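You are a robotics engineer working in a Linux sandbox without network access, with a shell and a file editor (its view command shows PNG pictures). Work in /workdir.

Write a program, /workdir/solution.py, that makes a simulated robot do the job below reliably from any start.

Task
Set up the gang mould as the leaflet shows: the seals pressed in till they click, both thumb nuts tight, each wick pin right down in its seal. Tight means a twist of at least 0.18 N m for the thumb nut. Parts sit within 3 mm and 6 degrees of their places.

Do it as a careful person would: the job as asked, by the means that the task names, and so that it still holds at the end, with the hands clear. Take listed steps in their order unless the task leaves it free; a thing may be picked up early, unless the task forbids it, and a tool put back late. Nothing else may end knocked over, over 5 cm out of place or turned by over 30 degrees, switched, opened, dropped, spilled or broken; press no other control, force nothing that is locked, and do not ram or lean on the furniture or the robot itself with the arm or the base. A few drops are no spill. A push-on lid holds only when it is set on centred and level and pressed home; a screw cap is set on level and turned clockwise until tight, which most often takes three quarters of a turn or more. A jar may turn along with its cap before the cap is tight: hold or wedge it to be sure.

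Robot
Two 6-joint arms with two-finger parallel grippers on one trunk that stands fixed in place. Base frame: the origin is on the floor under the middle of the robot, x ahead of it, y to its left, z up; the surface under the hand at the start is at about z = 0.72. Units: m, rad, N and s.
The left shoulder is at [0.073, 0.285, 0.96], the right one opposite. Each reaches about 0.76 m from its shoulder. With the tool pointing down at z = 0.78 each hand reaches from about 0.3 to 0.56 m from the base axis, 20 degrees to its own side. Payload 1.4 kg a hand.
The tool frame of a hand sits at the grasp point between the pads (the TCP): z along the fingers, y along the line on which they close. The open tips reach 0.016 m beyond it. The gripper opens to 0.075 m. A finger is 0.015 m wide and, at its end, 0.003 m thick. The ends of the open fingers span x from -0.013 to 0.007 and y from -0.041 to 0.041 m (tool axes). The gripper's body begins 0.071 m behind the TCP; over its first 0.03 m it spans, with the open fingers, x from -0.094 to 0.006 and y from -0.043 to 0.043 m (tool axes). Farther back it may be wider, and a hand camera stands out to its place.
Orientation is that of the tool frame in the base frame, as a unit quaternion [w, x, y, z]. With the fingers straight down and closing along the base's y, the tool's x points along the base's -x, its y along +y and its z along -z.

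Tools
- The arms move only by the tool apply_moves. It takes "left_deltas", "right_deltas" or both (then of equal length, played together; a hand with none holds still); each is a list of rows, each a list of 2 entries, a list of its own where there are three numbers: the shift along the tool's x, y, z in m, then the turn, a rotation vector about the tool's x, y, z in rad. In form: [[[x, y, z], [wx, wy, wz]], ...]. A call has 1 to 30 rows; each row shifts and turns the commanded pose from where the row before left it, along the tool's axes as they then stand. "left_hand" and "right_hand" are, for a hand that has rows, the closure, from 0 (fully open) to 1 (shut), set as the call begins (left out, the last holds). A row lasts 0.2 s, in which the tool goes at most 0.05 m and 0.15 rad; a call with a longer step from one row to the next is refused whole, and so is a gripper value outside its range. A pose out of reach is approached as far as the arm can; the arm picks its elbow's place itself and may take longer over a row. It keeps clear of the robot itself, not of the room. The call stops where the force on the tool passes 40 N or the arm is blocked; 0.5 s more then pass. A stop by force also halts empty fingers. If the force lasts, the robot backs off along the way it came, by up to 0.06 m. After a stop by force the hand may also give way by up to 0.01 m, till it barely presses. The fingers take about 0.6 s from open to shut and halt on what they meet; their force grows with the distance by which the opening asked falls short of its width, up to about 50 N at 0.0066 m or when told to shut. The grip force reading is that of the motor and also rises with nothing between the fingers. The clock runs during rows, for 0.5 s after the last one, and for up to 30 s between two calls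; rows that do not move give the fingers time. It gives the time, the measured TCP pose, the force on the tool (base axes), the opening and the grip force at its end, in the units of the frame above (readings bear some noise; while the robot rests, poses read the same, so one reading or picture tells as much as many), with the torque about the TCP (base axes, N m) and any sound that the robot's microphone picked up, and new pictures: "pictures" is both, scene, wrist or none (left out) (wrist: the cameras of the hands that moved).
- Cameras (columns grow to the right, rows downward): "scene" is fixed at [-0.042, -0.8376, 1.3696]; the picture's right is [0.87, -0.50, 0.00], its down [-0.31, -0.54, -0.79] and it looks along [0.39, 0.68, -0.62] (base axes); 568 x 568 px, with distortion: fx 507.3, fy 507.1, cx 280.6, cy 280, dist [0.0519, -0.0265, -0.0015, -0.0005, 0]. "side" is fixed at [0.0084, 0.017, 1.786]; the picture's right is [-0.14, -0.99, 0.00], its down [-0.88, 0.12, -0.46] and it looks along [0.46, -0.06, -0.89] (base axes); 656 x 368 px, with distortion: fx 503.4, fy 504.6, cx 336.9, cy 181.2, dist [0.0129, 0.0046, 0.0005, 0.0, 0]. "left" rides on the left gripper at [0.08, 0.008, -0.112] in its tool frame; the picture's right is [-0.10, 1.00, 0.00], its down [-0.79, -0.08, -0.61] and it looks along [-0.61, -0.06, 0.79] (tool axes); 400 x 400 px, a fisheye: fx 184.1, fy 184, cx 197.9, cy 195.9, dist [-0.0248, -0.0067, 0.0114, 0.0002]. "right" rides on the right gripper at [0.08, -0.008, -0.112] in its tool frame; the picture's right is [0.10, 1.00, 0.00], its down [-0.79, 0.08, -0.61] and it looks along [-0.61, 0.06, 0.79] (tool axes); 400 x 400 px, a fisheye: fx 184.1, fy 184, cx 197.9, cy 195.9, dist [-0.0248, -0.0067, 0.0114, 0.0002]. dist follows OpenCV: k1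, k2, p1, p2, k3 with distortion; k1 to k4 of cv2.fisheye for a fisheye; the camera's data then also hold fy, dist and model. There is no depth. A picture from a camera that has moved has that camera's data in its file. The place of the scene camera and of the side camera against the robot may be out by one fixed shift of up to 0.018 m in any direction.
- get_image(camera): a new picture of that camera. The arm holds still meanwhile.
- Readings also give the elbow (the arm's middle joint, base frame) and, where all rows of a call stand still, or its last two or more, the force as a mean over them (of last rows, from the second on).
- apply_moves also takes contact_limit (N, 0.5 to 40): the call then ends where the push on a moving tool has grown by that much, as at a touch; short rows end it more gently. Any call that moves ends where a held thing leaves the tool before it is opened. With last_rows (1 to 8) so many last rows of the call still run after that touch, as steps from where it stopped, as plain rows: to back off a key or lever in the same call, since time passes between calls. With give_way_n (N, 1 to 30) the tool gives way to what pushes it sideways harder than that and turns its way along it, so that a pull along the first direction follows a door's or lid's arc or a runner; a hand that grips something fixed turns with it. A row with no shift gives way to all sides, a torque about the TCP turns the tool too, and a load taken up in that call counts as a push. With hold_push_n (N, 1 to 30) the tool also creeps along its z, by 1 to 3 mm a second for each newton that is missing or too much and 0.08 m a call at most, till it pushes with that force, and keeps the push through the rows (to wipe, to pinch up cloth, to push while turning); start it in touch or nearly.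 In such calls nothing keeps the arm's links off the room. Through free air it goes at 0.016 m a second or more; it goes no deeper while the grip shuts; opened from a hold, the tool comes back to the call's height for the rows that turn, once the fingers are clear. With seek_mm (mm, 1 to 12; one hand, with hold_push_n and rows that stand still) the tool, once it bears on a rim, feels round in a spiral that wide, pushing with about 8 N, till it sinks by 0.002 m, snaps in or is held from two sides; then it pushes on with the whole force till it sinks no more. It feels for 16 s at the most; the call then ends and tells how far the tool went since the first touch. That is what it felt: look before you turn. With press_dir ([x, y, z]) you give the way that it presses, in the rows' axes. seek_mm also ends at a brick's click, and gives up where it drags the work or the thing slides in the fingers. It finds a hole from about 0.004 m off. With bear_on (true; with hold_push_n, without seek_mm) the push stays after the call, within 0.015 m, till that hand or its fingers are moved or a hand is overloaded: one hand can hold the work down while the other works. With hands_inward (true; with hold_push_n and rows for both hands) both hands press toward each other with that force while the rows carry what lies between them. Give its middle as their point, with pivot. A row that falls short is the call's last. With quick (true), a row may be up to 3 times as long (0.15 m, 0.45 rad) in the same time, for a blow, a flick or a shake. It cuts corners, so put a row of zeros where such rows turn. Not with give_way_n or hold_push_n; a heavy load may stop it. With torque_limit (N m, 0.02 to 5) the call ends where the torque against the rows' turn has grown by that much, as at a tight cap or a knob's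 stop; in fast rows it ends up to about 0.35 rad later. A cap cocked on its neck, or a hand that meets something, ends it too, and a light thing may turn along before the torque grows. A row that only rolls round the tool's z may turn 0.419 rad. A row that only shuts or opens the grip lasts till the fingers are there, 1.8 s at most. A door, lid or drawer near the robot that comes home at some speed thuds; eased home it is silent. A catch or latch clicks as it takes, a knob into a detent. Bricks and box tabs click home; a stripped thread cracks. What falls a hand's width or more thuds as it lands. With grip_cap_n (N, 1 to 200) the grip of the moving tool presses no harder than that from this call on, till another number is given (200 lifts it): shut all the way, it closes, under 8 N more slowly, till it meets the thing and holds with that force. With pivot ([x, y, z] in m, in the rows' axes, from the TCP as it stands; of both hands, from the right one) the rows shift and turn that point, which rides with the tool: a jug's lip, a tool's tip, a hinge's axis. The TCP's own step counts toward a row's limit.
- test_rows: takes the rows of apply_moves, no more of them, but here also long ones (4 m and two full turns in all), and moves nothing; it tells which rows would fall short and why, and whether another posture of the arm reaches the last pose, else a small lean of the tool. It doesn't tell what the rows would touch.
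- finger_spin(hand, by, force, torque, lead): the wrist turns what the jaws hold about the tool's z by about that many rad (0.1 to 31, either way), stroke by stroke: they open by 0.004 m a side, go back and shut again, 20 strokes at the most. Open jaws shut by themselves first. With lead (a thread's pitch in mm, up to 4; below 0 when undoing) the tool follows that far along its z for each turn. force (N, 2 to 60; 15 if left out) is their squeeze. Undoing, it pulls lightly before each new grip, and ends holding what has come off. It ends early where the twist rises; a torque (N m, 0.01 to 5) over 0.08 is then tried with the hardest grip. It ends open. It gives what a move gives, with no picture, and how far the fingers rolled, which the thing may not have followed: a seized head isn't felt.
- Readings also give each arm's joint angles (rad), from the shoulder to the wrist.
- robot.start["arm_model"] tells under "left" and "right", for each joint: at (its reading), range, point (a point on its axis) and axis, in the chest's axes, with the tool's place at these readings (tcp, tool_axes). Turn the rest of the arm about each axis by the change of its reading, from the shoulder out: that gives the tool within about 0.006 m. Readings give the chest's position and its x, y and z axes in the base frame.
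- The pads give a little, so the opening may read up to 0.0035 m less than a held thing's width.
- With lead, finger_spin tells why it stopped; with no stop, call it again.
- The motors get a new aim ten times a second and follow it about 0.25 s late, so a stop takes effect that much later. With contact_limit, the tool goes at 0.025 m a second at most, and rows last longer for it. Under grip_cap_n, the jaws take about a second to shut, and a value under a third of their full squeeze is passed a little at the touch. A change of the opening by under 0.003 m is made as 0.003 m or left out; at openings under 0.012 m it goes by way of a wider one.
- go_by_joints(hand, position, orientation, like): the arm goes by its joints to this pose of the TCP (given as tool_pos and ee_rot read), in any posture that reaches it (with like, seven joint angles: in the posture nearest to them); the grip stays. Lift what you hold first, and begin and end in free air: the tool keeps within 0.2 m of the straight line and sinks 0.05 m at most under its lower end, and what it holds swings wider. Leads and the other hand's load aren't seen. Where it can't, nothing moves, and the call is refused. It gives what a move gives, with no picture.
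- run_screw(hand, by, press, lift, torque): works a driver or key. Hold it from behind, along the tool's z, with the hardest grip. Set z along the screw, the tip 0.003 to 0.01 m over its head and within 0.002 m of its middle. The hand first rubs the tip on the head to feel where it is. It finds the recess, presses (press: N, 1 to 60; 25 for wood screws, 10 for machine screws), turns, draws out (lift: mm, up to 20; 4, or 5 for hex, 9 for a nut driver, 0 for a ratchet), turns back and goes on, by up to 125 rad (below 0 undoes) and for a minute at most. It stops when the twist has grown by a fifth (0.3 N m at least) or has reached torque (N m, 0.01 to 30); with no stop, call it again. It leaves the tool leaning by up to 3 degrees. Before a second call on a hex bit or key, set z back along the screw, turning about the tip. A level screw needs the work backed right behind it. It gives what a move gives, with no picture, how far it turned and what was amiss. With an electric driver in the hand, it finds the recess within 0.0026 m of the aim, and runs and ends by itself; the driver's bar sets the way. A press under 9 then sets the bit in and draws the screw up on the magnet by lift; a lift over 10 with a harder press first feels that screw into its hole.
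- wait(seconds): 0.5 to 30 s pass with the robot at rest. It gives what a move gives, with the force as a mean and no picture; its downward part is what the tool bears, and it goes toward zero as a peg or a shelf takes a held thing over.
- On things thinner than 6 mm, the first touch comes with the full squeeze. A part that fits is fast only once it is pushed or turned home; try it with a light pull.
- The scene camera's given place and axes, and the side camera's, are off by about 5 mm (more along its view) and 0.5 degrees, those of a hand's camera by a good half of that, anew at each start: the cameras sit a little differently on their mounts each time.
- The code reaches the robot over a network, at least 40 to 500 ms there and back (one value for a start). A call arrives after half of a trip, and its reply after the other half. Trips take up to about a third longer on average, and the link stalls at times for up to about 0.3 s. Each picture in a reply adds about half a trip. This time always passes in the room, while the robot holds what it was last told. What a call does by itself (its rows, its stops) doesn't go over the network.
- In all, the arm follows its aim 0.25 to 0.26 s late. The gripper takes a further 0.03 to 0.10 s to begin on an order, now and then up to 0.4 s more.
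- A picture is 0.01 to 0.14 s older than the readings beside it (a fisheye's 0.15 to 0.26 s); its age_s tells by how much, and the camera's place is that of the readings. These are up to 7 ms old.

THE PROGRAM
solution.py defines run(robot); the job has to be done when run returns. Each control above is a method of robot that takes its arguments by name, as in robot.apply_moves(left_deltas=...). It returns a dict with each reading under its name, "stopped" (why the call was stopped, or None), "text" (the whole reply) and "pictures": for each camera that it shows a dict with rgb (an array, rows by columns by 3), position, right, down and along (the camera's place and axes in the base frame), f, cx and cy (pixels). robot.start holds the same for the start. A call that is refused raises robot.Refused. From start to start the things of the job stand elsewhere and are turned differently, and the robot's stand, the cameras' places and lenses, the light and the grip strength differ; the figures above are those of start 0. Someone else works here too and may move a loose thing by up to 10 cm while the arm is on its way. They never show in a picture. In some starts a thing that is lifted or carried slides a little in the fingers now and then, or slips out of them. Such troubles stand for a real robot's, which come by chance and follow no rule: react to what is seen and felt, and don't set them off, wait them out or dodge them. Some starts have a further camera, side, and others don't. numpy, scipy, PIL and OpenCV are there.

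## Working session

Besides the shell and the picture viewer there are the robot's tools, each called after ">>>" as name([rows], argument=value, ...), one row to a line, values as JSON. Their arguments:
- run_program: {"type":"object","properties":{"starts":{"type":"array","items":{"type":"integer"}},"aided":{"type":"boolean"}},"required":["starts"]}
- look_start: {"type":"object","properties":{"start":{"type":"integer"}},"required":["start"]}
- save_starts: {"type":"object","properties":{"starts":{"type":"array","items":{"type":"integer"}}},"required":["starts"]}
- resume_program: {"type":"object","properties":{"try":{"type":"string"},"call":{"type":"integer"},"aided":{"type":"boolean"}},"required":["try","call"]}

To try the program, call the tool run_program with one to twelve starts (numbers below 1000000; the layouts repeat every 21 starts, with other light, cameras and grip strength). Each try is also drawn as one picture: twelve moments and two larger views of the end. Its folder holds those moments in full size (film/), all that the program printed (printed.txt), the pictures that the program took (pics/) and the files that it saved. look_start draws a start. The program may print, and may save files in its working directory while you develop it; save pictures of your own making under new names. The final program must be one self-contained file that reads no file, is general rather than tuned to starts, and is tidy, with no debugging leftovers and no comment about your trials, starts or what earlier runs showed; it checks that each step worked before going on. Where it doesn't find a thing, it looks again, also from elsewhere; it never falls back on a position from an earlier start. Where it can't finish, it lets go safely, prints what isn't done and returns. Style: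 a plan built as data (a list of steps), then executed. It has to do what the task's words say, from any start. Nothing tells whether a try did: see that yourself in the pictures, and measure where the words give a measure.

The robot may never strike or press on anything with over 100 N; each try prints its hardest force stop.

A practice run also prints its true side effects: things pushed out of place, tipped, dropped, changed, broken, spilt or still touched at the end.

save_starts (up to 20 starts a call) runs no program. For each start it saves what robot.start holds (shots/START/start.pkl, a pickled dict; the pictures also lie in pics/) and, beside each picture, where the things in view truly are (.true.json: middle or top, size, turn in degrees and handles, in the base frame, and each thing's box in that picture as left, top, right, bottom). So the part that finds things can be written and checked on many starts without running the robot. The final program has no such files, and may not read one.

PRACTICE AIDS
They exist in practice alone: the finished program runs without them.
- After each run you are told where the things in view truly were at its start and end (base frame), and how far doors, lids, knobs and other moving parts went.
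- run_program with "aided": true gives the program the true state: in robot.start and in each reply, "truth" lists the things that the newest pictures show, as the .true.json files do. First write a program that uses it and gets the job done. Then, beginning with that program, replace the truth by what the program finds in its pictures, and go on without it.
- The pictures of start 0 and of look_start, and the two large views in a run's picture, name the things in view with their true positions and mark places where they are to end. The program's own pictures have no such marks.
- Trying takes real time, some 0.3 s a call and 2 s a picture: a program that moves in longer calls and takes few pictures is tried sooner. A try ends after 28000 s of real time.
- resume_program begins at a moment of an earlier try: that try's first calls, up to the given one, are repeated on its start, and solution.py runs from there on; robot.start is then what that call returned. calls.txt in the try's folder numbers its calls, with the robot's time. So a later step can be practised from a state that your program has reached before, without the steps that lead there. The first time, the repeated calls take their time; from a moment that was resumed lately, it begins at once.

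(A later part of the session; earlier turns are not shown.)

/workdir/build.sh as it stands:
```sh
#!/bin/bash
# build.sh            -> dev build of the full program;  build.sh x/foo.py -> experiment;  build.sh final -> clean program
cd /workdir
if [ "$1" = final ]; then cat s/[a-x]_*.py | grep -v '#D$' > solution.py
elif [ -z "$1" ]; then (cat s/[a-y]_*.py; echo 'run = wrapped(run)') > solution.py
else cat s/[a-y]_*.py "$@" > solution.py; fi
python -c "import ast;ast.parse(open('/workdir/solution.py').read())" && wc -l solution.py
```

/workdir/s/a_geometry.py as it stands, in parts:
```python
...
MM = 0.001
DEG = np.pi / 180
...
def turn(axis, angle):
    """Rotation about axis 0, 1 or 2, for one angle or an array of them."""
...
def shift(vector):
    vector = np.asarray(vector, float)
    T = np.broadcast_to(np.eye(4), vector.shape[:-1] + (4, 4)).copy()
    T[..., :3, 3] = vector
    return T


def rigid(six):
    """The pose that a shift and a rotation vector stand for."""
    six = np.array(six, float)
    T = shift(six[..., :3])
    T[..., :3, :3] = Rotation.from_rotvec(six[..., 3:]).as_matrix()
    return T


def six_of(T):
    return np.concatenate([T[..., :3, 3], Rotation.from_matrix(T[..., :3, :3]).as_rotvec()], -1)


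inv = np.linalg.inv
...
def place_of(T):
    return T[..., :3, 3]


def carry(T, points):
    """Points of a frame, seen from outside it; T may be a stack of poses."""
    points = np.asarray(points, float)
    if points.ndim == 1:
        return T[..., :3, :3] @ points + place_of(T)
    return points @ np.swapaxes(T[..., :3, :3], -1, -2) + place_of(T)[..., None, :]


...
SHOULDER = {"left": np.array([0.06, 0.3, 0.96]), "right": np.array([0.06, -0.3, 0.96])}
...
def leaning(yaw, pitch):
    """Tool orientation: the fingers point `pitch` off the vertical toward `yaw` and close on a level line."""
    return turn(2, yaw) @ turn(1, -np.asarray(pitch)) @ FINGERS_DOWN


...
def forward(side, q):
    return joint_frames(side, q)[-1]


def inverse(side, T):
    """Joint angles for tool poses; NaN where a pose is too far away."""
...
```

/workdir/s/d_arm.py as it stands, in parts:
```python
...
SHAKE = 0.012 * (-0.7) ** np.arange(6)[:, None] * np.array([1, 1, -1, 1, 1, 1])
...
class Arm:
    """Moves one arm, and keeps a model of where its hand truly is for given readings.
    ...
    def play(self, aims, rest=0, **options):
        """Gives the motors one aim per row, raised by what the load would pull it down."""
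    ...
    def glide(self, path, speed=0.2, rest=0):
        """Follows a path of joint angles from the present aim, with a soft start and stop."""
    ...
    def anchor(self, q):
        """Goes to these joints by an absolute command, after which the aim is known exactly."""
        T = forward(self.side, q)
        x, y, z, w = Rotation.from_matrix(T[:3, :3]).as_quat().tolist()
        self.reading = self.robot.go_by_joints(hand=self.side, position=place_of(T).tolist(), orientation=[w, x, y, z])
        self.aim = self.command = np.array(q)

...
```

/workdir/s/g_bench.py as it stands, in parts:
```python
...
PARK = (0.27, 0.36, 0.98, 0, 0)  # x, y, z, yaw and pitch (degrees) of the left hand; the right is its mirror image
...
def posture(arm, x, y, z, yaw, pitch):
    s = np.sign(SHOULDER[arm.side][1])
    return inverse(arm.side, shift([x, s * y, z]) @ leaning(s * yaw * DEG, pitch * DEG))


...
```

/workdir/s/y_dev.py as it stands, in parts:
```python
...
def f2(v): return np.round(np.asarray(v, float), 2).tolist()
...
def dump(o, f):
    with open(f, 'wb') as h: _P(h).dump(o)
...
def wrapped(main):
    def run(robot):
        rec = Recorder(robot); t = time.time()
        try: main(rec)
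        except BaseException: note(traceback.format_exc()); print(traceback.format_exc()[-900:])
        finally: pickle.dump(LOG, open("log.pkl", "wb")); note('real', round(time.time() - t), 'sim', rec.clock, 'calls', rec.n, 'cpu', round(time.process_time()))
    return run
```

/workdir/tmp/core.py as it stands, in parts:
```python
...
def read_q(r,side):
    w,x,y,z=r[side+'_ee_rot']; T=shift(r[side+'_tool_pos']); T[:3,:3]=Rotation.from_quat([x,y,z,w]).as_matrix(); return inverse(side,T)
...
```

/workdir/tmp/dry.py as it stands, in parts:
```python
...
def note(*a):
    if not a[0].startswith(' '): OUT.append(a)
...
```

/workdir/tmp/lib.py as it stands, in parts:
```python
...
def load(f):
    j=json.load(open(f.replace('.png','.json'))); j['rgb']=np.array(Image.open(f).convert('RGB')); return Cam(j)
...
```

```bash
cd /workdir && cat > tmp/lag.py <<'EOF'
exec(open('/workdir/tmp/core.py').read())
def series(run):
    L=pickle.load(open(run+'/log.pkl','rb')); cmd={}; out=[]
    for i,(n,kw,r) in enumerate(L):
        if n=='go_by_joints':
            w,x,y,z=kw['orientation']; T=shift(kw['position']); T[:3,:3]=Rotation.from_quat([x,y,z,w]).as_matrix(); cmd[kw['hand']]=T
        elif n=='apply_moves':
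            side='left' if 'left_deltas' in kw else 'right'
            P=[cmd[side]]
            for row in kw[side+'_deltas']: P.append(P[-1]@rigid(np.ravel(row)))
            q=read_q(r,side); cmd[side]=P[-1]
            if r['stopped']: cmd[side]=forward(side,q)
            out.append(dict(i=i,side=side,path=inverse(side,np.array(P)),q=q,kw=kw,r=r,w=r[side+'_gripper_width'],t=r['clock']))
    return out
if __name__=='__main__':
    S=series(sys.argv[1]); a,b=int(sys.argv[2]),int(sys.argv[3])
    for e in S:
        if a<=e['i']<b: print(e['i'],len(e['path'])-1,e['kw'].get('pictures','')[:1],'d',np.round(1000*(e['path'][-1]-e['path'][0])).astype(int),'last',np.round(1000*(e['path'][-1]-e['path'][-2])).astype(int),'lag',np.round(1000*(e['path'][-1]-e['q']),1))
EOF
python tmp/lag.py runs/018_start2 186 232
```

```text
186 1 w d [0 0 0 0 0 0] last [0 0 0 0 0 0] lag [  2.5  -3.  -12.2  10.7  -0.7  -0.7]
187 30  d [ 741 -694 1057 -939  274 2143] last [ 20  -9  24 -30   7  56] lag [ 3.  -6.8  4.9 -5.1  5.6  5.9]
188 1  d [ 10  -5  12 -15   4  28] last [ 10  -5  12 -15   4  28] lag [ 4.5 -5.2  6.6 -8.5  1.8  2.3]
189 1 w d [0 0 0 0 0 0] last [0 0 0 0 0 0] lag [  4.1  -6.6   8.1 -10.5   2.1   2.3]
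190 5  d [ 34 136 -53 -91 -18 -30] last [ 4 15 -7 -9 -2 -3] lag [ 4.4  6.  -0.5 -9.7 -2.8 -5. ]
191 1 w d [0 0 0 0 0 0] last [0 0 0 0 0 0] lag [ 4.2  5.7 -0.5 -9.4 -2.7 -4.8]
192 1  d [ 0 -1  2 -1  0  0] last [ 0 -1  2 -1  0  0] lag [  5.2   3.9   3.7 -12.   -6.   -7.6]
193 7  d [0 0 0 0 0 0] last [ 2  2 -2  2  2  2] lag [ 1.2 -0.9  3.  -3.3  1.2 -0.6]
194 3  d [0 0 0 0 0 0] last [0 0 0 0 0 0] lag [ 2.  -0.9  3.1 -3.6  0.8 -1.3]
195 1  d [ -2 -33 -23  33   2   1] last [ -2 -33 -23  33   2   1] lag [  2.  -13.5 -11.3  -1.7   0.5   0.4]
196 1 w d [0 0 0 0 0 0] last [0 0 0 0 0 0] lag [  2.  -14.  -11.6  -1.    0.5   0.4]
197 17  d [-945  458 -949  432 -277 -403] last [-21  15 -25   9  -6  -9] lag [ -1.2  -9.9   9.5 -17.1  -1.1  -5.5]
198 1 w d [0 0 0 0 0 0] last [0 0 0 0 0 0] lag [ -0.4 -12.7  12.6 -19.8  -2.8  -5.7]
199 1  d [  2   7  29 -36  -8   3] last [  2   7  29 -36  -8   3] lag [  2.4  -6.5   6.7 -16.   -7.3  -1.8]
200 7  d [0 0 0 0 0 0] last [ 2  2 -2  2  2  2] lag [ 0.  -6.7 -7.7 -8.  -0.1 -2.4]
201 7  d [ 0  2 -1  4  0 -2] last [ 2  2 -2  2  2  2] lag [-0.3 -7.7 -4.9 -7.9  0.2  0.2]
202 7  d [0 0 2 1 0 1] last [ 2  2 -2  2  2  2] lag [  1.   -8.9   3.1 -13.2   2.1  -0.4]
203 1 w d [0 0 0 0 0 0] last [0 0 0 0 0 0] lag [  0.8 -11.2   7.3 -17.    2.8  -0.4]
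204 1  d [  0  -3   3 -10   1   1] last [  0  -3   3 -10   1   1] lag [  2.4 -15.1  12.3 -26.    1.3   1.6]
205 7  d [0 0 0 0 0 0] last [ 2  2 -2  2  2  2] lag [  3.3 -11.6  11.2 -20.7  -1.3   2.2]
206 7  d [ 2 -2 12 -5 -1  2] last [ 2  2 -2  2  2  2] lag [  2.1 -13.8   8.1 -15.3  -0.3  -0.7]
207 7  d [ 0 -2  1  2  1 -2] last [ 2  2 -2  2  2  2] lag [-0.3 -9.  -9.9 -3.6 -1.4  0.7]
208 1 w d [0 0 0 0 0 0] last [0 0 0 0 0 0] lag [  1.  -10.1  -8.2  -5.6   0.8   0.7]
209 1  d [ -2   3 -13   1   0  -1] last [ -2   3 -13   1   0  -1] lag [  0.9  -9.    5.2 -15.7  -2.6  -1.7]
210 7  d [0 0 0 0 0 0] last [ 2  2 -2  2  2  2] lag [  0.3 -10.8  -7.2  -5.3   2.4   3.2]
211 7  d [ 0 -1 -1  6  2  2] last [ 2  2 -2  2  2  2] lag [  2.  -15.1  16.4 -25.3  -0.3   0.9]
212 7  d [  1  -3  16 -12  -1  -1] last [ 2  2 -2  2  2  2] lag [  1.4 -14.   -0.8 -10.6   0.7   3.1]
213 2  d [ -2  16  14 -36  -1  -1] last [ -1   8   7 -18   0  -1] lag [  2.1  -5.1  12.8 -25.7  -3.4  -0.7]
214 14  d [ 0 15  9 23  1  0] last [ 0 -1 -1 -9  0  0] lag [ 1.8 13.2 12.1  4.1  0.1  1.3]
215 5  d [  0 -27 -39  19  -1   0] last [ 0 -3 -4  2  0  0] lag [  2.4 -17.1  10.7 -19.9  -3.2  -1.7]
216 1 w d [0 0 0 0 0 0] last [0 0 0 0 0 0] lag [  1.  -15.6   4.2 -14.6  -0.1   0.6]
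217 1  d [-1 -4  8 -8  1  0] last [-1 -4  8 -8  1  0] lag [  0.2 -19.4  12.5 -22.3   0.5   0.2]
218 7  d [0 0 0 0 0 0] last [ 2  2 -2  2  2  2] lag [  4.4 -17.6  -0.6 -12.6  -6.    2.8]
219 7  d [ 3 -6  4  1 -4  2] last [ 2  2 -2  2  2  2] lag [  3.   -6.9  -3.4 -13.3   2.4  -0.8]
220 7  d [ 0  6 -1  0  5 -2] last [ 2  2 -2  2  2  2] lag [  2.7  -6.4  -3.  -12.4  -3.   -3.8]
221 1 w d [0 0 0 0 0 0] last [0 0 0 0 0 0] lag [  3.   -6.7  -0.7 -14.3  -3.2  -4.1]
222 1  d [-3  2 -8  4  1  1] last [-3  2 -8  4  1  1] lag [  0.6  -9.2   8.3 -18.   -0.8  -1.8]
223 7  d [0 0 0 0 0 0] last [ 2  2 -2  2  2  2] lag [ 2.1 -7.6 -4.8 -6.9 -2.2  1.7]
224 7  d [ 1  1  1  5 -1  1] last [ 2  2 -2  2  2  2] lag [  2.3  -9.6   1.6 -15.1  -3.4  -1.7]
225 1 w d [0 0 0 0 0 0] last [0 0 0 0 0 0] lag [  3.7  -8.5   0.3 -13.6  -6.6  -2.1]
226 5  d [ -1  13  27 -48   1   0] last [ 0  2  3 -5  0  0] lag [  2.3  -4.5  12.6 -23.4  -3.   -0.7]
227 14  d [ 0 15  9 23  1  0] last [ 0 -1 -1 -9  0  0] lag [-0.5 15.7 10.7  7.2 -0.1 -0.7]
228 5  d [  0 -27 -38  19  -1   0] last [ 0 -3 -4  2  0  0] lag [ -0.5 -14.1   1.4 -14.4  -3.3  -1.8]
229 1 w d [0 0 0 0 0 0] last [0 0 0 0 0 0] lag [  2.8 -11.8  -0.3 -12.8  -5.   -1.9]
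230 1  d [ 1  1 -3 -1  0 -1] last [ 1  1 -3 -1  0 -1] lag [  4.  -11.5   5.  -17.8  -3.6  -1.4]
231 7  d [0 0 0 0 0 0] last [ 2  2 -2  2  2  2] lag [  1.8 -14.5  12.3 -23.4   0.1  -0.4]
```

```bash
cd /workdir && cat > tmp/lag2.py <<'EOF'
exec(open('/workdir/tmp/lag.py').read().split("if __name__")[0])
S=series(sys.argv[1]); a,b=int(sys.argv[2]),int(sys.argv[3])
print([k for k in S[0]['r']])
for e in S:
    if a<=e['i']<b:
        j=np.array(e['r'][e['side']+'_joint angles']); qj=j[[0,1,3,4,5,6]]
        print(e['i'],len(e['path'])-1,e['kw'].get('pictures',' ')[:1],'d',np.round(1000*(e['path'][-1]-e['path'][0])).astype(int),'qj',qj,'qj-q',np.round(1000*(qj-e['q'])).astype(int),'lag',np.round(1000*(e['path'][-1]-qj)).astype(int))
EOF
python tmp/lag2.py runs/018_start2 186 232
```

```text
['stopped', 'text', 'clock', 'left_tool_pos', 'left_ee_rot', 'left_wrist_force', 'left_moment', 'left_gripper_width', 'left_grasp_force', 'left_joint angles', 'left_elbow', 'right_tool_pos', 'right_ee_rot', 'right_wrist_force', 'right_moment', 'right_gripper_width', 'right_grasp_force', 'right_joint angles', 'right_elbow', "left joints allow a turn about the tool's z of", 'chest position', 'chest axes', 'truth']
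186 1 w d [0 0 0 0 0 0] qj [ 0.504  1.093  0.911  1.173  1.56  -1.778] qj-q [1009    0    1   -1 1571    1] lag [-1006    -3   -13    12 -1572    -1]
187 30   d [ 741 -694 1057 -939  274 2143] qj [-0.236  0.401  1.951  0.25   1.829  0.358] qj-q [-472   -1    1   -1 1572    1] lag [  475    -6     4    -4 -1567     5]
188 1   d [ 10  -5  12 -15   4  28] qj [-0.244  0.396  1.958  0.243  1.834  0.389] qj-q [-488    0   -2    3 1570    0] lag [  493    -6     9   -12 -1568     2]
189 1 w d [0 0 0 0 0 0] qj [-0.244  0.396  1.958  0.243  1.834  0.389] qj-q [-489   -1    0    1 1570    0] lag [  493    -6     9   -12 -1568     2]
190 5   d [ 34 136 -53 -91 -18 -30] qj [-0.278  0.522  1.913  0.152  1.822  0.368] qj-q [-557    2   -1    2 1572    2] lag [  561     4     0   -12 -1574    -7]
191 1 w d [0 0 0 0 0 0] qj [-0.279  0.522  1.911  0.152  1.822  0.368] qj-q [-558    2   -3    2 1572    2] lag [  562     4     2   -12 -1574    -7]
192 1   d [ 0 -1  2 -1  0  0] qj [-0.279  0.522  1.911  0.15   1.822  0.368] qj-q [-557    0   -1   -1 1569   -1] lag [  562     3     4   -11 -1575    -7]
193 7   d [0 0 0 0 0 0] qj [-0.281  0.527  1.913  0.141  1.819  0.363] qj-q [-563    1    1   -2 1573    1] lag [  564    -2     2    -2 -1572    -2]
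194 3   d [0 0 0 0 0 0] qj [-0.281  0.527  1.913  0.141  1.819  0.363] qj-q [-562    1    1   -2 1572    1] lag [  564    -2     2    -2 -1572    -2]
195 1   d [ -2 -33 -23  33   2   1] qj [-0.279  0.506  1.902  0.175  1.819  0.363] qj-q [-558    0   -1    1 1570    1] lag [  560   -13   -10    -3 -1569    -1]
196 1 w d [0 0 0 0 0 0] qj [-0.279  0.506  1.902  0.175  1.819  0.363] qj-q [-558   -1   -2    2 1570    1] lag [  560   -13   -10    -3 -1569    -1]
197 17   d [-945  458 -949  432 -277 -403] qj [ 0.661  0.96   0.935  0.62   1.545 -0.035] qj-q [1323   -1    1   -1 1571    0] lag [-1325    -9     8   -16 -1573    -5]
198 1 w d [0 0 0 0 0 0] qj [ 0.663  0.962  0.935  0.62   1.546 -0.035] qj-q [1326   -2    4   -4 1571    0] lag [-1327   -11     8   -16 -1574    -5]
199 1   d [  2   7  29 -36  -8   3] qj [ 0.663  0.962  0.97   0.579  1.543 -0.037] qj-q [1327   -3    4   -5 1571   -1] lag [-1324    -4     2   -11 -1579    -1]
200 7   d [0 0 0 0 0 0] qj [ 0.661  0.965  0.979  0.578  1.534 -0.037] qj-q [1322    0   -1    2 1569   -2] lag [-1322    -7    -7   -10 -1570    -1]
201 7   d [ 0  2 -1  4  0 -2] qj [ 0.661  0.969  0.977  0.579  1.536 -0.038] qj-q [1322    1    1   -1 1572    2] lag [-1322    -9    -6    -7 -1571    -1]
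202 7   d [0 0 2 1 0 1] qj [ 0.661  0.97   0.965  0.592  1.532 -0.038] qj-q [1323    1   -5    5 1569    0] lag [-1322   -10     8   -18 -1567     0]
203 1 w d [0 0 0 0 0 0] qj [ 0.661  0.972  0.965  0.592  1.532 -0.038] qj-q [1323    1    0    1 1570    0] lag [-1322   -12     8   -18 -1567     0]
204 1   d [  0  -3   3 -10   1   1] qj [ 0.665  0.972  0.963  0.59   1.536 -0.038] qj-q [1329    0   -1    0 1571    1] lag [-1327   -15    13   -26 -1570     1]
205 7   d [0 0 0 0 0 0] qj [ 0.665  0.969  0.967  0.583  1.538 -0.038] qj-q [1330    0    2   -2 1570    1] lag [-1327   -12     9   -19 -1572     1]
206 7   d [ 2 -2 12 -5 -1  2] qj [ 0.661  0.969  0.981  0.574  1.538 -0.035] qj-q [1322   -1    1   -1 1572    0] lag [-1320   -13     7   -14 -1572    -1]
207 7   d [ 0 -2  1  2  1 -2] qj [ 0.66   0.963  0.997  0.567  1.538 -0.037] qj-q [1319    0   -2    2 1570    1] lag [-1319    -9    -8    -5 -1572     0]
208 1 w d [0 0 0 0 0 0] qj [ 0.661  0.963  0.997  0.567  1.538 -0.037] qj-q [1321   -1   -1    0 1572    1] lag [-1320    -9    -8    -5 -1572     0]
209 1   d [ -2   3 -13   1   0  -1] qj [ 0.663  0.967  0.969  0.579  1.539 -0.037] qj-q [1326    1   -2    0 1570   -1] lag [-1325   -10     7   -16 -1573    -1]
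210 7   d [0 0 0 0 0 0] qj [ 0.661  0.969  0.984  0.567  1.534 -0.04 ] qj-q [1323    1    0   -1 1570    1] lag [-1323   -12    -8    -4 -1568     2]
211 7   d [ 0 -1 -1  6  2  2] qj [ 0.663  0.972  0.958  0.595  1.539 -0.035] qj-q [1326    1   -1    1 1571    1] lag [-1324   -16    17   -26 -1571     0]
212 7   d [  1  -3  16 -12  -1  -1] qj [ 0.661  0.967  0.993  0.567  1.538 -0.038] qj-q [1323    0    0    0 1572    2] lag [-1321   -14    -1   -10 -1571     2]
213 2   d [ -2  16  14 -36  -1  -1] qj [ 0.663  0.974  0.995  0.546  1.538 -0.037] qj-q [1327    0    2   -1 1569    0] lag [-1325    -5    11   -25 -1572    -1]
214 14   d [ 0 15  9 23  1  0] qj [ 0.663  0.97   1.004  0.539  1.538 -0.037] qj-q [1327   -1    1   -1 1571    2] lag [-1325    14    11     5 -1571    -1]
215 5   d [  0 -27 -39  19  -1   0] qj [ 0.663  0.972  0.969  0.581  1.539 -0.037] qj-q [1327   -2    3   -2 1570   -1] lag [-1325   -15     7   -18 -1573    -1]
216 1 w d [0 0 0 0 0 0] qj [ 0.663  0.974  0.969  0.579  1.538 -0.037] qj-q [1326    1   -3    2 1572    1] lag [-1325   -17     7   -16 -1572    -1]
217 1   d [-1 -4  8 -8  1  0] qj [ 0.663  0.974  0.969  0.579  1.538 -0.037] qj-q [1326    1   -3    2 1572    1] lag [-1325   -21    16   -24 -1572    -1]
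218 7   d [0 0 0 0 0 0] qj [ 0.667  0.972  0.984  0.567  1.543 -0.04 ] qj-q [1334    1   -1   -1 1571    1] lag [-1329   -19     1   -12 -1577     2]
219 7   d [ 3 -6  4  1 -4  2] qj [ 0.663  0.955  0.99   0.571  1.532 -0.035] qj-q [1325    0   -2    2 1572    0] lag [-1322    -7    -2   -15 -1570    -1]
220 7   d [ 0  6 -1  0  5 -2] qj [ 0.661  0.962  0.988  0.571  1.539 -0.035] qj-q [1323    2   -3    3 1569   -1] lag [-1320    -9     0   -15 -1572    -3]
221 1 w d [0 0 0 0 0 0] qj [ 0.661  0.962  0.988  0.571  1.541 -0.035] qj-q [1323    2    0    1 1570   -1] lag [-1320    -9     0   -15 -1574    -3]
222 1   d [-3  2 -8  4  1  1] qj [ 0.663  0.963  0.974  0.578  1.541 -0.035] qj-q [1326   -2    3    0 1571    1] lag [-1326    -7     6   -18 -1572    -2]
223 7   d [0 0 0 0 0 0] qj [ 0.665  0.965  0.983  0.569  1.543 -0.037] qj-q [1330    2   -1    2 1572    2] lag [-1328    -9    -3    -9 -1574     0]
224 7   d [ 1  1  1  5 -1  1] qj [ 0.663  0.967  0.979  0.581  1.543 -0.035] qj-q [1327    0    0    1 1572   -1] lag [-1324   -10     1   -16 -1576    -1]
225 1 w d [0 0 0 0 0 0] qj [ 0.665  0.965  0.979  0.579  1.543 -0.035] qj-q [1330    0   -1    0 1569   -1] lag [-1326    -8     1   -14 -1576    -1]
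226 5   d [ -1  13  27 -48   1   0] qj [ 0.665  0.974  0.997  0.539  1.545 -0.035] qj-q [1330    0    2   -2 1574    0] lag [-1327    -4    10   -22 -1577    -1]
227 14   d [ 0 15  9 23  1  0] qj [ 0.661  0.967  1.009  0.531  1.539 -0.035] qj-q [1323   -2    3   -2 1570    0] lag [-1323    17     7     9 -1570    -1]
228 5   d [  0 -27 -38  19  -1   0] qj [ 0.661  0.972  0.976  0.574  1.541 -0.035] qj-q [1323    0   -1    1 1569   -1] lag [-1323   -14     2   -15 -1573    -1]
229 1 w d [0 0 0 0 0 0] qj [ 0.665  0.97   0.974  0.576  1.543 -0.037] qj-q [1330    1   -4    4 1570   -3] lag [-1327   -12     4   -17 -1575     1]
230 1   d [ 1  1 -3 -1  0 -1] qj [ 0.667  0.972  0.965  0.579  1.543 -0.037] qj-q [1333    2   -6    3 1571   -1] lag [-1329   -13    11   -21 -1575     0]
231 7   d [0 0 0 0 0 0] qj [ 0.663  0.974  0.96   0.585  1.539 -0.037] qj-q [1326    1   -3    3 1571    0] lag [-1325   -15    16   -27 -1571     0]
```

```bash
cd /workdir && cat > tmp/lag3.py <<'EOF'
exec(open('/workdir/tmp/lag.py').read().split("if __name__")[0])
import matplotlib
EOF
python -c "import matplotlib; print(matplotlib.__version__)"; cat > tmp/lag3.py <<'EOF'
exec(open('/workdir/tmp/lag.py').read().split("if __name__")[0])
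rows=[]
for run in sys.argv[1:]:
    S=series(run)
    for side in SHOULDER:
        R=[]
        for e in S:
            if e['side']!=side or e['kw'].get(side+'_hand')==1.0 or len(e['path'])<4: continue
            j=np.array(e['r'][side+'_joint angles'])[[0,1,3,4,5,6]]*[-1,1,1,1,1,1]-[0,0,0,0,np.pi/2,0]
            d=np.diff(e['path'],axis=0)
            tail=d[-4:]
            mono=(np.sign(tail)==np.sign(tail[-1])).all(0)
            R.append(np.r_[np.where(mono,tail.sum(0),np.nan),e['path'][-1]-j,tail[-1]])
        R=np.array(R)*1000
        out=[]
        for k in range(6):
            p=R[R[:,k]>25,6+k]; n=R[R[:,k]<-25,6+k]
            out.append('%5.1f±%.1f %5.1f±%.1f'%(np.median(p),p.std(),np.median(n),n.std()))
        print(run[-7:],side[0],' | '.join(out),len(R))
EOF
python tmp/lag3.py runs/018_start{2,3,9,10}
```

```text
_start2 l   3.3±2.0  -0.8±1.6 |   5.8±3.3  -5.3±6.0 |   5.5±7.1  -2.8±5.5 |   1.0±4.6  -4.5±4.1 |   3.9±2.5  -2.7±2.9 |   3.6±2.9  -5.0±3.0 36
_start2 r 1062.4±753.3 826.1±773.2 |   6.1±3.2  -4.9±3.7 |  -1.0±6.5  -5.0±4.7 |   4.2±3.3  -3.5±6.3 | 161.7±168.9 -135.3±120.5 | 1334.7±520.7 -61.8±1119.9 24
_start3 l   4.0±2.8  -1.8±1.8 |   5.2±3.4  -7.7±7.5 |   1.1±4.1  -2.7±10.9 |   3.0±5.8  -5.5±4.3 |   4.7±0.8  -3.2±2.5 |   4.2±2.5  -2.9±0.9 33
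_start3 r 1064.8±782.9 273.2±780.9 |   7.8±2.0  -5.0±3.5 |   4.7±4.8  -3.3±6.7 |  -0.4±3.6  -1.5±3.5 | 157.2±164.4 -134.3±115.6 | 655.9±504.7 -57.8±655.0 13
_start9 l   3.2±4.3  -1.3±2.8 |  11.5±5.1   0.6±7.1 |  -2.5±9.8   0.5±12.7 |   4.1±6.9  -6.9±5.8 |   4.5±1.8  -5.2±1.9 |   3.5±3.4  -6.7±4.9 44
_start9 r 1472.2±849.7 -276.7±776.9 |   1.7±4.8  -6.7±6.4 |   3.1±9.0  -3.0±9.9 |   4.5±6.8  -2.2±3.9 | 160.2±165.4 -135.8±121.1 | 1336.6±556.1 -61.8±639.0 25
start10 l   2.0±5.0 -12.4±4.7 |   2.3±10.0 -10.4±7.1 |   7.2±15.9   4.6±24.5 |  -1.0±14.2 -13.5±10.3 |   1.7±2.7  -7.2±3.2 |  18.0±7.5   0.4±7.3 87
start10 r 515.0±622.8 180.8±478.5 |  -3.2±9.3 -19.6±8.8 |   8.2±18.5  12.7±18.7 |   0.7±12.7  -4.0±12.4 | 789.8±168.6 -60.5±282.7 | 2267.1±806.9 -54.1±1394.1 186Traceback (most recent call last):
  File "<string>", line 1, in <module>
    import matplotlib; print(matplotlib.__version__)
    ^^^^^^^^^^^^^^^^^
ModuleNotFoundError: No module named 'matplotlib'
```

```bash
cd /workdir && cat > x/exp_pos.py <<'EOF'
def main(robot):
    arm = Arm(robot, "left")
    arm.anchor(posture(arm, *PARK))
    out = []
    def rec(tag, k):
        T = forward("left", arm.q)
        out.append((tag, k, arm.aim.copy(), arm.q, np.array(arm.reading["left_joint angles"])))
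    for name, (r, z, pitch) in dict(far=(0.6, 0.88, 35), mid=(0.5, 0.88, 25), near=(0.36, 0.88, 5)).items():
        az = 10 * DEG
        T = shift(SHOULDER["left"] * [1, 1, 0] + [r * np.cos(az), r * np.sin(az), z + 0.02]) @ leaning(az - 0.1, pitch * DEG)
        q0 = inverse("left", T); note(name, f2(q0))
        arm.glide([q0]); arm.anchor(q0)
        Q = lambda dz: inverse("left", shift(dz * MM * Z) @ T)
        for k in range(5):
            arm.play([q0]); rec(name + " still", k)
        for k in range(8):
            arm.play(np.vstack([q0 + SHAKE, q0])); rec(name + " shake", k)
        for k in range(7):
            arm.play([Q(15), Q(15), Q(10), Q(5), q0]); rec(name + " updown", k)
            arm.play([Q(-4), Q(-8)]); rec(name + " updown+", k)
        pre = np.array([1, 0, 0, 0, 1, 1]) * 0.012
        for k in range(7):
            arm.play([Q(20) + pre, Q(20) + pre] + [Q(20 * s) + pre * s for s in (0.75, 0.5, 0.3, 0.15, 0.05, 0)]); rec(name + " pre", k)
            arm.play([Q(-2), Q(-4), Q(-6), Q(-8)]); rec(name + " pre+", k)
        slow = np.repeat(0.02 * (-0.72) ** np.arange(7), 2)[:, None] * np.array([1, 1, -1, 1, 1, 1])
        for k in range(6):
            arm.play(np.vstack([q0 + slow, q0])); rec(name + " slow", k)
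        for k in range(6):
            arm.play([q0] * 10); rec(name + " rest", k)
        pickle.dump(out, open("out.pkl", "wb"))
    arm.glide([posture(arm, *PARK)])
run = wrapped(main)
EOF
./build.sh x/exp_pos.py
```

```text
1743 solution.py
```

>>> run_program(starts=[2,3,9,10])

```text
start 2: the program ran to its end; ended at 334 s after 167 calls; force stops 0; side effects: none; picture: runs/019_start2/film.png
truly, at the start (base frame, m): mould tube middle [0.487, 0.451, 0.772], turned -102.0 degrees; centring cap middle [0.321, -0.049, 0.729], turned 83.0 degrees; wick pin middle [0.609, -0.216, 0.797], turned -90.0 degrees; mould tube middle [0.622, 0.249, 0.772], turned 61.0 degrees; centring cap middle [0.387, -0.374, 0.729], turned 105.0 degrees; wick pin middle [0.609, -0.262, 0.797], turned -90.0 degrees; mould tube middle [0.34, 0.42, 0.772], turned -29.0 degrees; centring cap middle [0.382, -0.197, 0.729], turned -160.0 degrees; wick pin middle [0.61, -0.307, 0.797], turned -90.0 degrees; mould tube middle [0.63, 0.389, 0.772], turned -48.0 degrees; centring cap middle [0.536, -0.41, 0.729], turned -87.0 degrees; wick pin middle [0.611, -0.354, 0.797], turned -90.0 degrees; clamp plate middle [0.39, 0.015, 0.736], turned -90.0 degrees; tip seal middle [0.32, 0.188, 0.729], turned -23.0 degrees; tip seal middle [0.328, 0.274, 0.729], turned -129.0 degrees; tip seal middle [0.524, 0.249, 0.729], turned -99.0 degrees
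truly, at the end (base frame, m): mould tube middle [0.487, 0.451, 0.772], turned -102.0 degrees; centring cap middle [0.321, -0.049, 0.729], turned 83.0 degrees; wick pin middle [0.609, -0.216, 0.797], turned -90.0 degrees; mould tube middle [0.622, 0.249, 0.772], turned 61.0 degrees; centring cap middle [0.387, -0.374, 0.729], turned 105.0 degrees; wick pin middle [0.609, -0.262, 0.797], turned -90.0 degrees; mould tube middle [0.34, 0.42, 0.772], turned -29.0 degrees; centring cap middle [0.382, -0.197, 0.729], turned -160.0 degrees; wick pin middle [0.61, -0.307, 0.797], turned -90.0 degrees; mould tube middle [0.63, 0.389, 0.772], turned -48.0 degrees; centring cap middle [0.536, -0.41, 0.729], turned -87.0 degrees; wick pin middle [0.611, -0.354, 0.797], turned -90.0 degrees; clamp plate middle [0.39, 0.015, 0.736], turned -90.0 degrees; tip seal middle [0.32, 0.188, 0.729], turned -23.0 degrees; tip seal middle [0.328, 0.274, 0.729], turned -129.0 degrees; tip seal middle [0.524, 0.249, 0.729], turned -99.0 degrees

start 3: the program ran to its end; ended at 308 s after 167 calls; force stops 0; side effects: none; picture: runs/019_start3/film.png
truly, at the start (base frame, m): mould tube middle [0.255, -0.058, 0.772], turned 13.0 degrees; centring cap middle [0.264, -0.21, 0.729], turned -34.0 degrees; wick pin middle [0.559, -0.216, 0.797], turned -90.0 degrees; mould tube middle [0.671, 0.365, 0.772], turned -179.0 degrees; centring cap middle [0.341, -0.368, 0.729], turned -101.0 degrees; wick pin middle [0.559, -0.262, 0.797], turned -90.0 degrees; mould tube middle [0.323, 0.431, 0.772], turned -46.0 degrees; centring cap middle [0.386, -0.196, 0.729], turned 65.0 degrees; wick pin middle [0.56, -0.307, 0.797], turned -90.0 degrees; mould tube middle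 [0.503, 0.385, 0.772], turned 27.0 degrees; centring cap middle [0.415, -0.327, 0.729], turned -86.0 degrees; wick pin middle [0.561, -0.354, 0.797], turned -90.0 degrees; clamp plate middle [0.34, 0.015, 0.736], turned -90.0 degrees; tip seal middle [0.293, 0.241, 0.729], turned -114.0 degrees; tip seal middle [0.29, 0.357, 0.729], turned -66.0 degrees; tip seal middle [0.471, 0.303, 0.729], turned -99.0 degrees
truly, at the end (base frame, m): mould tube middle [0.255, -0.058, 0.772], turned 13.0 degrees; centring cap middle [0.264, -0.21, 0.729], turned -34.0 degrees; wick pin middle [0.559, -0.216, 0.797], turned -90.0 degrees; mould tube middle [0.671, 0.365, 0.772], turned -179.0 degrees; centring cap middle [0.341, -0.368, 0.729], turned -101.0 degrees; wick pin middle [0.559, -0.262, 0.797], turned -90.0 degrees; mould tube middle [0.323, 0.431, 0.772], turned -46.0 degrees; centring cap middle [0.386, -0.196, 0.729], turned 65.0 degrees; wick pin middle [0.56, -0.307, 0.797], turned -90.0 degrees; mould tube middle [0.503, 0.385, 0.772], turned 27.0 degrees; centring cap middle [0.415, -0.327, 0.729], turned -86.0 degrees; wick pin middle [0.561, -0.354, 0.797], turned -90.0 degrees; clamp plate middle [0.34, 0.015, 0.736], turned -90.0 degrees; tip seal middle [0.293, 0.241, 0.729], turned -114.0 degrees; tip seal middle [0.29, 0.357, 0.729], turned -66.0 degrees; tip seal middle [0.471, 0.303, 0.729], turned -99.0 degrees

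start 9: the program ran to its end; ended at 355 s after 167 calls; force stops 0; side effects: none; picture: runs/019_start9/film.png
truly, at the start (base frame, m): mould tube middle [0.404, 0.394, 0.772], turned 115.0 degrees; centring cap middle [0.636, -0.354, 0.729], turned 35.0 degrees; wick pin middle [0.559, -0.266, 0.797], turned -90.0 degrees; mould tube middle [0.335, 0.217, 0.772], turned -16.0 degrees; centring cap middle [0.486, -0.396, 0.729], turned -82.0 degrees; wick pin middle [0.559, -0.312, 0.797], turned -90.0 degrees; mould tube middle [0.5, 0.3, 0.772], turned -168.0 degrees; centring cap middle [0.263, -0.065, 0.729], turned -88.0 degrees; wick pin middle [0.56, -0.357, 0.797], turned -90.0 degrees; mould tube middle [0.689, 0.257, 0.772], turned 151.0 degrees; centring cap middle [0.402, -0.477, 0.729], turned 43.0 degrees; wick pin middle [0.561, -0.404, 0.797], turned -90.0 degrees; clamp plate middle [0.34, -0.035, 0.736], turned -90.0 degrees; tip seal middle [0.266, 0.09, 0.729], turned -69.0 degrees; tip seal middle [0.306, 0.341, 0.729], turned 119.0 degrees; tip seal middle [0.468, 0.211, 0.729], turned -86.0 degrees
truly, at the end (base frame, m): mould tube middle [0.404, 0.394, 0.772], turned 115.0 degrees; centring cap middle [0.636, -0.354, 0.729], turned 35.0 degrees; wick pin middle [0.559, -0.266, 0.797], turned -90.0 degrees; mould tube middle [0.335, 0.217, 0.772], turned -16.0 degrees; centring cap middle [0.486, -0.396, 0.729], turned -82.0 degrees; wick pin middle [0.559, -0.312, 0.797], turned -90.0 degrees; mould tube middle [0.5, 0.3, 0.772], turned -168.0 degrees; centring cap middle [0.263, -0.065, 0.729], turned -88.0 degrees; wick pin middle [0.56, -0.357, 0.797], turned -90.0 degrees; mould tube middle [0.689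, 0.257, 0.772], turned 151.0 degrees; centring cap middle [0.402, -0.477, 0.729], turned 43.0 degrees; wick pin middle [0.561, -0.404, 0.797], turned -90.0 degrees; clamp plate middle [0.34, -0.035, 0.736], turned -90.0 degrees; tip seal middle [0.266, 0.09, 0.729], turned -69.0 degrees; tip seal middle [0.306, 0.341, 0.729], turned 119.0 degrees; tip seal middle [0.468, 0.211, 0.729], turned -86.0 degrees

start 10: the program ran to its end; ended at 351 s after 167 calls; force stops 0; side effects: none; picture: runs/019_start10/film.png
truly, at the start (base frame, m): mould tube middle [0.354, -0.032, 0.772], turned 93.0 degrees; centring cap middle [0.465, -0.401, 0.729], turned 177.0 degrees; wick pin middle [0.659, -0.316, 0.797], turned -90.0 degrees; mould tube middle [0.529, 0.338, 0.772], turned 36.0 degrees; centring cap middle [0.354, -0.102, 0.729], turned -27.0 degrees; wick pin middle [0.659, -0.362, 0.797], turned -90.0 degrees; mould tube middle [0.647, 0.321, 0.772], turned -2.0 degrees; centring cap middle [0.466, -0.313, 0.729], turned 128.0 degrees; wick pin middle [0.66, -0.407, 0.797], turned -90.0 degrees; mould tube middle [0.637, 0.155, 0.772], turned -143.0 degrees; centring cap middle [0.446, -0.518, 0.729], turned -41.0 degrees; wick pin middle [0.661, -0.454, 0.797], turned -90.0 degrees; clamp plate middle [0.44, -0.085, 0.736], turned -90.0 degrees; tip seal middle [0.406, 0.118, 0.729], turned -67.0 degrees; tip seal middle [0.386, 0.276, 0.729], turned -130.0 degrees; tip seal middle [0.507, 0.154, 0.729], turned -84.0 degrees
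truly, at the end (base frame, m): mould tube middle [0.354, -0.032, 0.772], turned 93.0 degrees; centring cap middle [0.465, -0.401, 0.729], turned 177.0 degrees; wick pin middle [0.659, -0.316, 0.797], turned -90.0 degrees; mould tube middle [0.529, 0.338, 0.772], turned 36.0 degrees; centring cap middle [0.354, -0.102, 0.729], turned -27.0 degrees; wick pin middle [0.659, -0.362, 0.797], turned -90.0 degrees; mould tube middle [0.647, 0.321, 0.772], turned -2.0 degrees; centring cap middle [0.466, -0.313, 0.729], turned 128.0 degrees; wick pin middle [0.66, -0.407, 0.797], turned -90.0 degrees; mould tube middle [0.637, 0.155, 0.772], turned -143.0 degrees; centring cap middle [0.446, -0.518, 0.729], turned -41.0 degrees; wick pin middle [0.661, -0.454, 0.797], turned -90.0 degrees; clamp plate middle [0.44, -0.085, 0.736], turned -90.0 degrees; tip seal middle [0.406, 0.118, 0.729], turned -67.0 degrees; tip seal middle [0.386, 0.276, 0.729], turned -130.0 degrees; tip seal middle [0.507, 0.154, 0.729], turned -84.0 degrees
```

```bash
cd /workdir && cat > tmp/pos.py <<'EOF'
exec(open('/workdir/tmp/core.py').read())
from collections import defaultdict
res=defaultdict(list)
for run in sys.argv[1:]:
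    O=pickle.load(open(run+'/out.pkl','rb')); G=defaultdict(list); prev=None
    for tag,k,aim,q,j in O:
        A=forward('left',aim); T=forward('left',q); p=carry(inv(A),place_of(A)-0.085*Z)
        R=turn(2,-aim[0])[:3,:3]
        e=np.r_[R@(carry(T,p)-carry(A,p)),six_of(T@inv(A))[5]]*1000
        G[tag].append(e-prev if tag.endswith('+') else e); prev=e
    for t,v in G.items(): res[t].append(np.array(v))
for t,v in res.items():
    sd=np.sqrt(np.mean([x[1:].var(0,ddof=1) for x in v],0))
    print('%-13s'%t,'sd',np.round(sd,2),' means',*[np.round(x[1:].mean(0),1) for x in v])
EOF
python tmp/pos.py runs/019_start{2,3,9,10}; grep 'far\|mid\|near\|real' runs/019_start2/notes.txt
```

```text
far still     sd [0.04 0.06 0.04 0.01]  means [-0.2  2.5  2.5  0.1] [0.3 2.7 3.7 4.5] [ 0.5  2.1  2.7 -1.3] [ 1.5  2.9  3.1 -0.6]
far shake     sd [0.77 1.11 1.91 2.28]  means [-0.1  0.5  0.2 -1.1] [-0.4  0.8 -0.1 -0.8] [-0.5  0.  -0.4 -1.5] [-1.2 -0.3 -2.5 -1.3]
far updown    sd [1.01 0.6  2.   1.23]  means [-1.5  0.4 -3.5 -3.5] [-2.6  0.3 -5.3 -0.2] [-2.2  0.2 -3.8 -3.6] [-3.6  0.4 -6.7 -2. ]
far updown+   sd [1.11 0.93 2.3  1.77]  means [-0.1  0.3  0.3  0.5] [ 0.4  0.2  1.1 -0.2] [0.5 0.2 1.2 0.2] [1.4 0.3 3.  0.5]
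far pre       sd [0.71 0.44 1.95 1.66]  means [-1.4  2.6 -3.3  4.3] [-1.4  2.2 -3.5  6.1] [-2.   1.7 -3.9  3.3] [-1.5  2.2 -2.8  5.3]
far pre+      sd [0.93 0.59 2.03 1.19]  means [-0.  -0.6 -0.1 -1. ] [ 0.4 -0.5  0.8 -0.8] [ 0.6 -0.4  1.5 -0.8] [-0.6 -0.6 -0.8 -1.5]
far slow      sd [1.1  1.04 2.22 2.5 ]  means [-0.9 -0.9 -0.9 -1.3] [-0.2  0.4  0.4  0.4] [-0.7 -0.2 -0.9 -1.1] [ 0.4 -0.4  2.8 -1.9]
far rest      sd [0.09 0.03 0.16 0.01]  means [-3.5 -1.5 -2.4  0.8] [-0.3 -0.4 -0.4 -2.5] [-1.1 -2.  -1.8 -1.7] [-0.1 -0.2  3.6 -1.7]
mid still     sd [0.02 0.   0.04 0.  ]  means [-1.5 -0.5 -3.3  0.3] [-1.1  0.  -3.2  2.2] [-1.3 -0.5 -3.4 -4. ] [-2.3  0.  -3.3 -1.6]
mid shake     sd [0.78 0.55 1.16 1.69]  means [-0.4 -0.4 -1.1 -0.4] [-0.7 -0.2 -1.7 -0.3] [-0.1 -0.4 -0.7 -0.3] [-0.6  0.2 -1.5 -0.6]
mid updown    sd [0.84 0.5  0.91 1.03]  means [ 0.5 -0.9  2.1 -0.9] [ 0.2 -0.3  0.9 -0.1] [0.5 0.3 1.2 0.9] [ 0.4 -0.4  1.5 -0.9]
mid updown+   sd [1.01 0.65 1.06 1.4 ]  means [ 0.2  0.5  1.7 -0.2] [ 0.1  0.   1.5 -0.3] [ 0.6 -0.1  1.9 -0. ] [0.  0.4 0.7 0.8]
mid pre       sd [0.78 0.59 1.41 1.49]  means [0.9 1.1 2.6 6.7] [1.2 1.1 2.3 4.3] [1.1 1.1 2.4 5.8] [0.8 1.  2.  5.3]
mid pre+      sd [0.87 0.5  1.25 1.2 ]  means [ 0.8 -0.3  1.6 -0.5] [ 0.3 -0.4  1.7 -0.3] [ 0.6 -0.3  1.4 -1.8] [ 0.2 -0.2  1.6 -0.6]
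mid slow      sd [0.74 0.75 1.33 2.01]  means [ 1.6 -0.7  0.7 -0.5] [ 1.8 -0.4  1.2  0.5] [ 1.3 -0.6 -0.1 -0.4] [ 1.  -0.2 -0.2 -1. ]
mid rest      sd [0.05 0.04 0.08 0.  ]  means [ 1.6 -0.5  0.1  0.8] [ 1.9 -0.1  1.7 -0.8] [ 2.3 -1.1 -1.2 -1.2] [ 1.6  0.1 -0.   3.1]
near still    sd [0.04 0.03 0.   0.  ]  means [-0.4 -0.7 -1.2  1.4] [ 0.2 -0.1 -1.7  1.4] [ 0.  -0.8 -0.6 -0.8] [-0.5 -0.9 -1.4  3.3]
near shake    sd [0.56 0.67 0.53 1.3 ]  means [-0.   0.6 -0.4  0.4] [-0.   0.2 -1.   0.7] [-0.4  0.8 -0.6  0.1] [ 0.4  0.1 -0.6 -0.2]
near updown   sd [0.91 0.42 0.95 1.24]  means [ 2.3  0.3  1.3 -0.7] [2.2 0.3 1.1 1.3] [ 2.3  0.2  1.8 -2.8] [ 2.4  0.3  2.  -1.1]
near updown+  sd [0.72 0.53 1.   1.61]  means [ 0.2 -0.   0.5  0.3] [0.4 0.1 0.9 0.3] [0.8 0.1 0.9 0. ] [ 0.2 -0.7  0.4 -1. ]
near pre      sd [0.52 0.48 0.78 1.55]  means [2.2 0.4 1.  1.5] [2.5 1.1 1.2 3.9] [2.3 1.2 1.2 3.6] [2.7 1.2 0.9 4. ]
near pre+     sd [0.6  0.53 0.83 1.49]  means [ 0.2 -0.1  0.8 -0.6] [-0.1 -0.   0.4 -0.3] [-0.2  0.1  0.2 -1. ] [-0.1 -0.5  0.6 -1. ]
near slow     sd [0.56 0.8  0.91 2.16]  means [ 1.7 -0.5 -1.8 -0.9] [ 1.3 -0.1 -1.4 -0.1] [ 1.  -0.  -1.8 -1.7] [ 1.5  0.3 -1.7 -1.6]
near rest     sd [0.13 0.03 0.07 0.  ]  means [ 1.9 -0.3 -2.2 -0.6] [ 2.5  0.7 -2.   1.7] [ 0.9  0.7 -2.9 -0.4] [ 1.6  0.7 -2.1  1.5]
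far [0.19, 1.04, 0.65, 0.84, -0.06, -0.09]
mid [0.18, 0.69, 1.23, 0.79, -0.04, -0.1]
near [0.17, 0.46, 1.57, 1.03, -0.01, -0.09]
real 271 sim 334.3 calls 167 cpu 1
```

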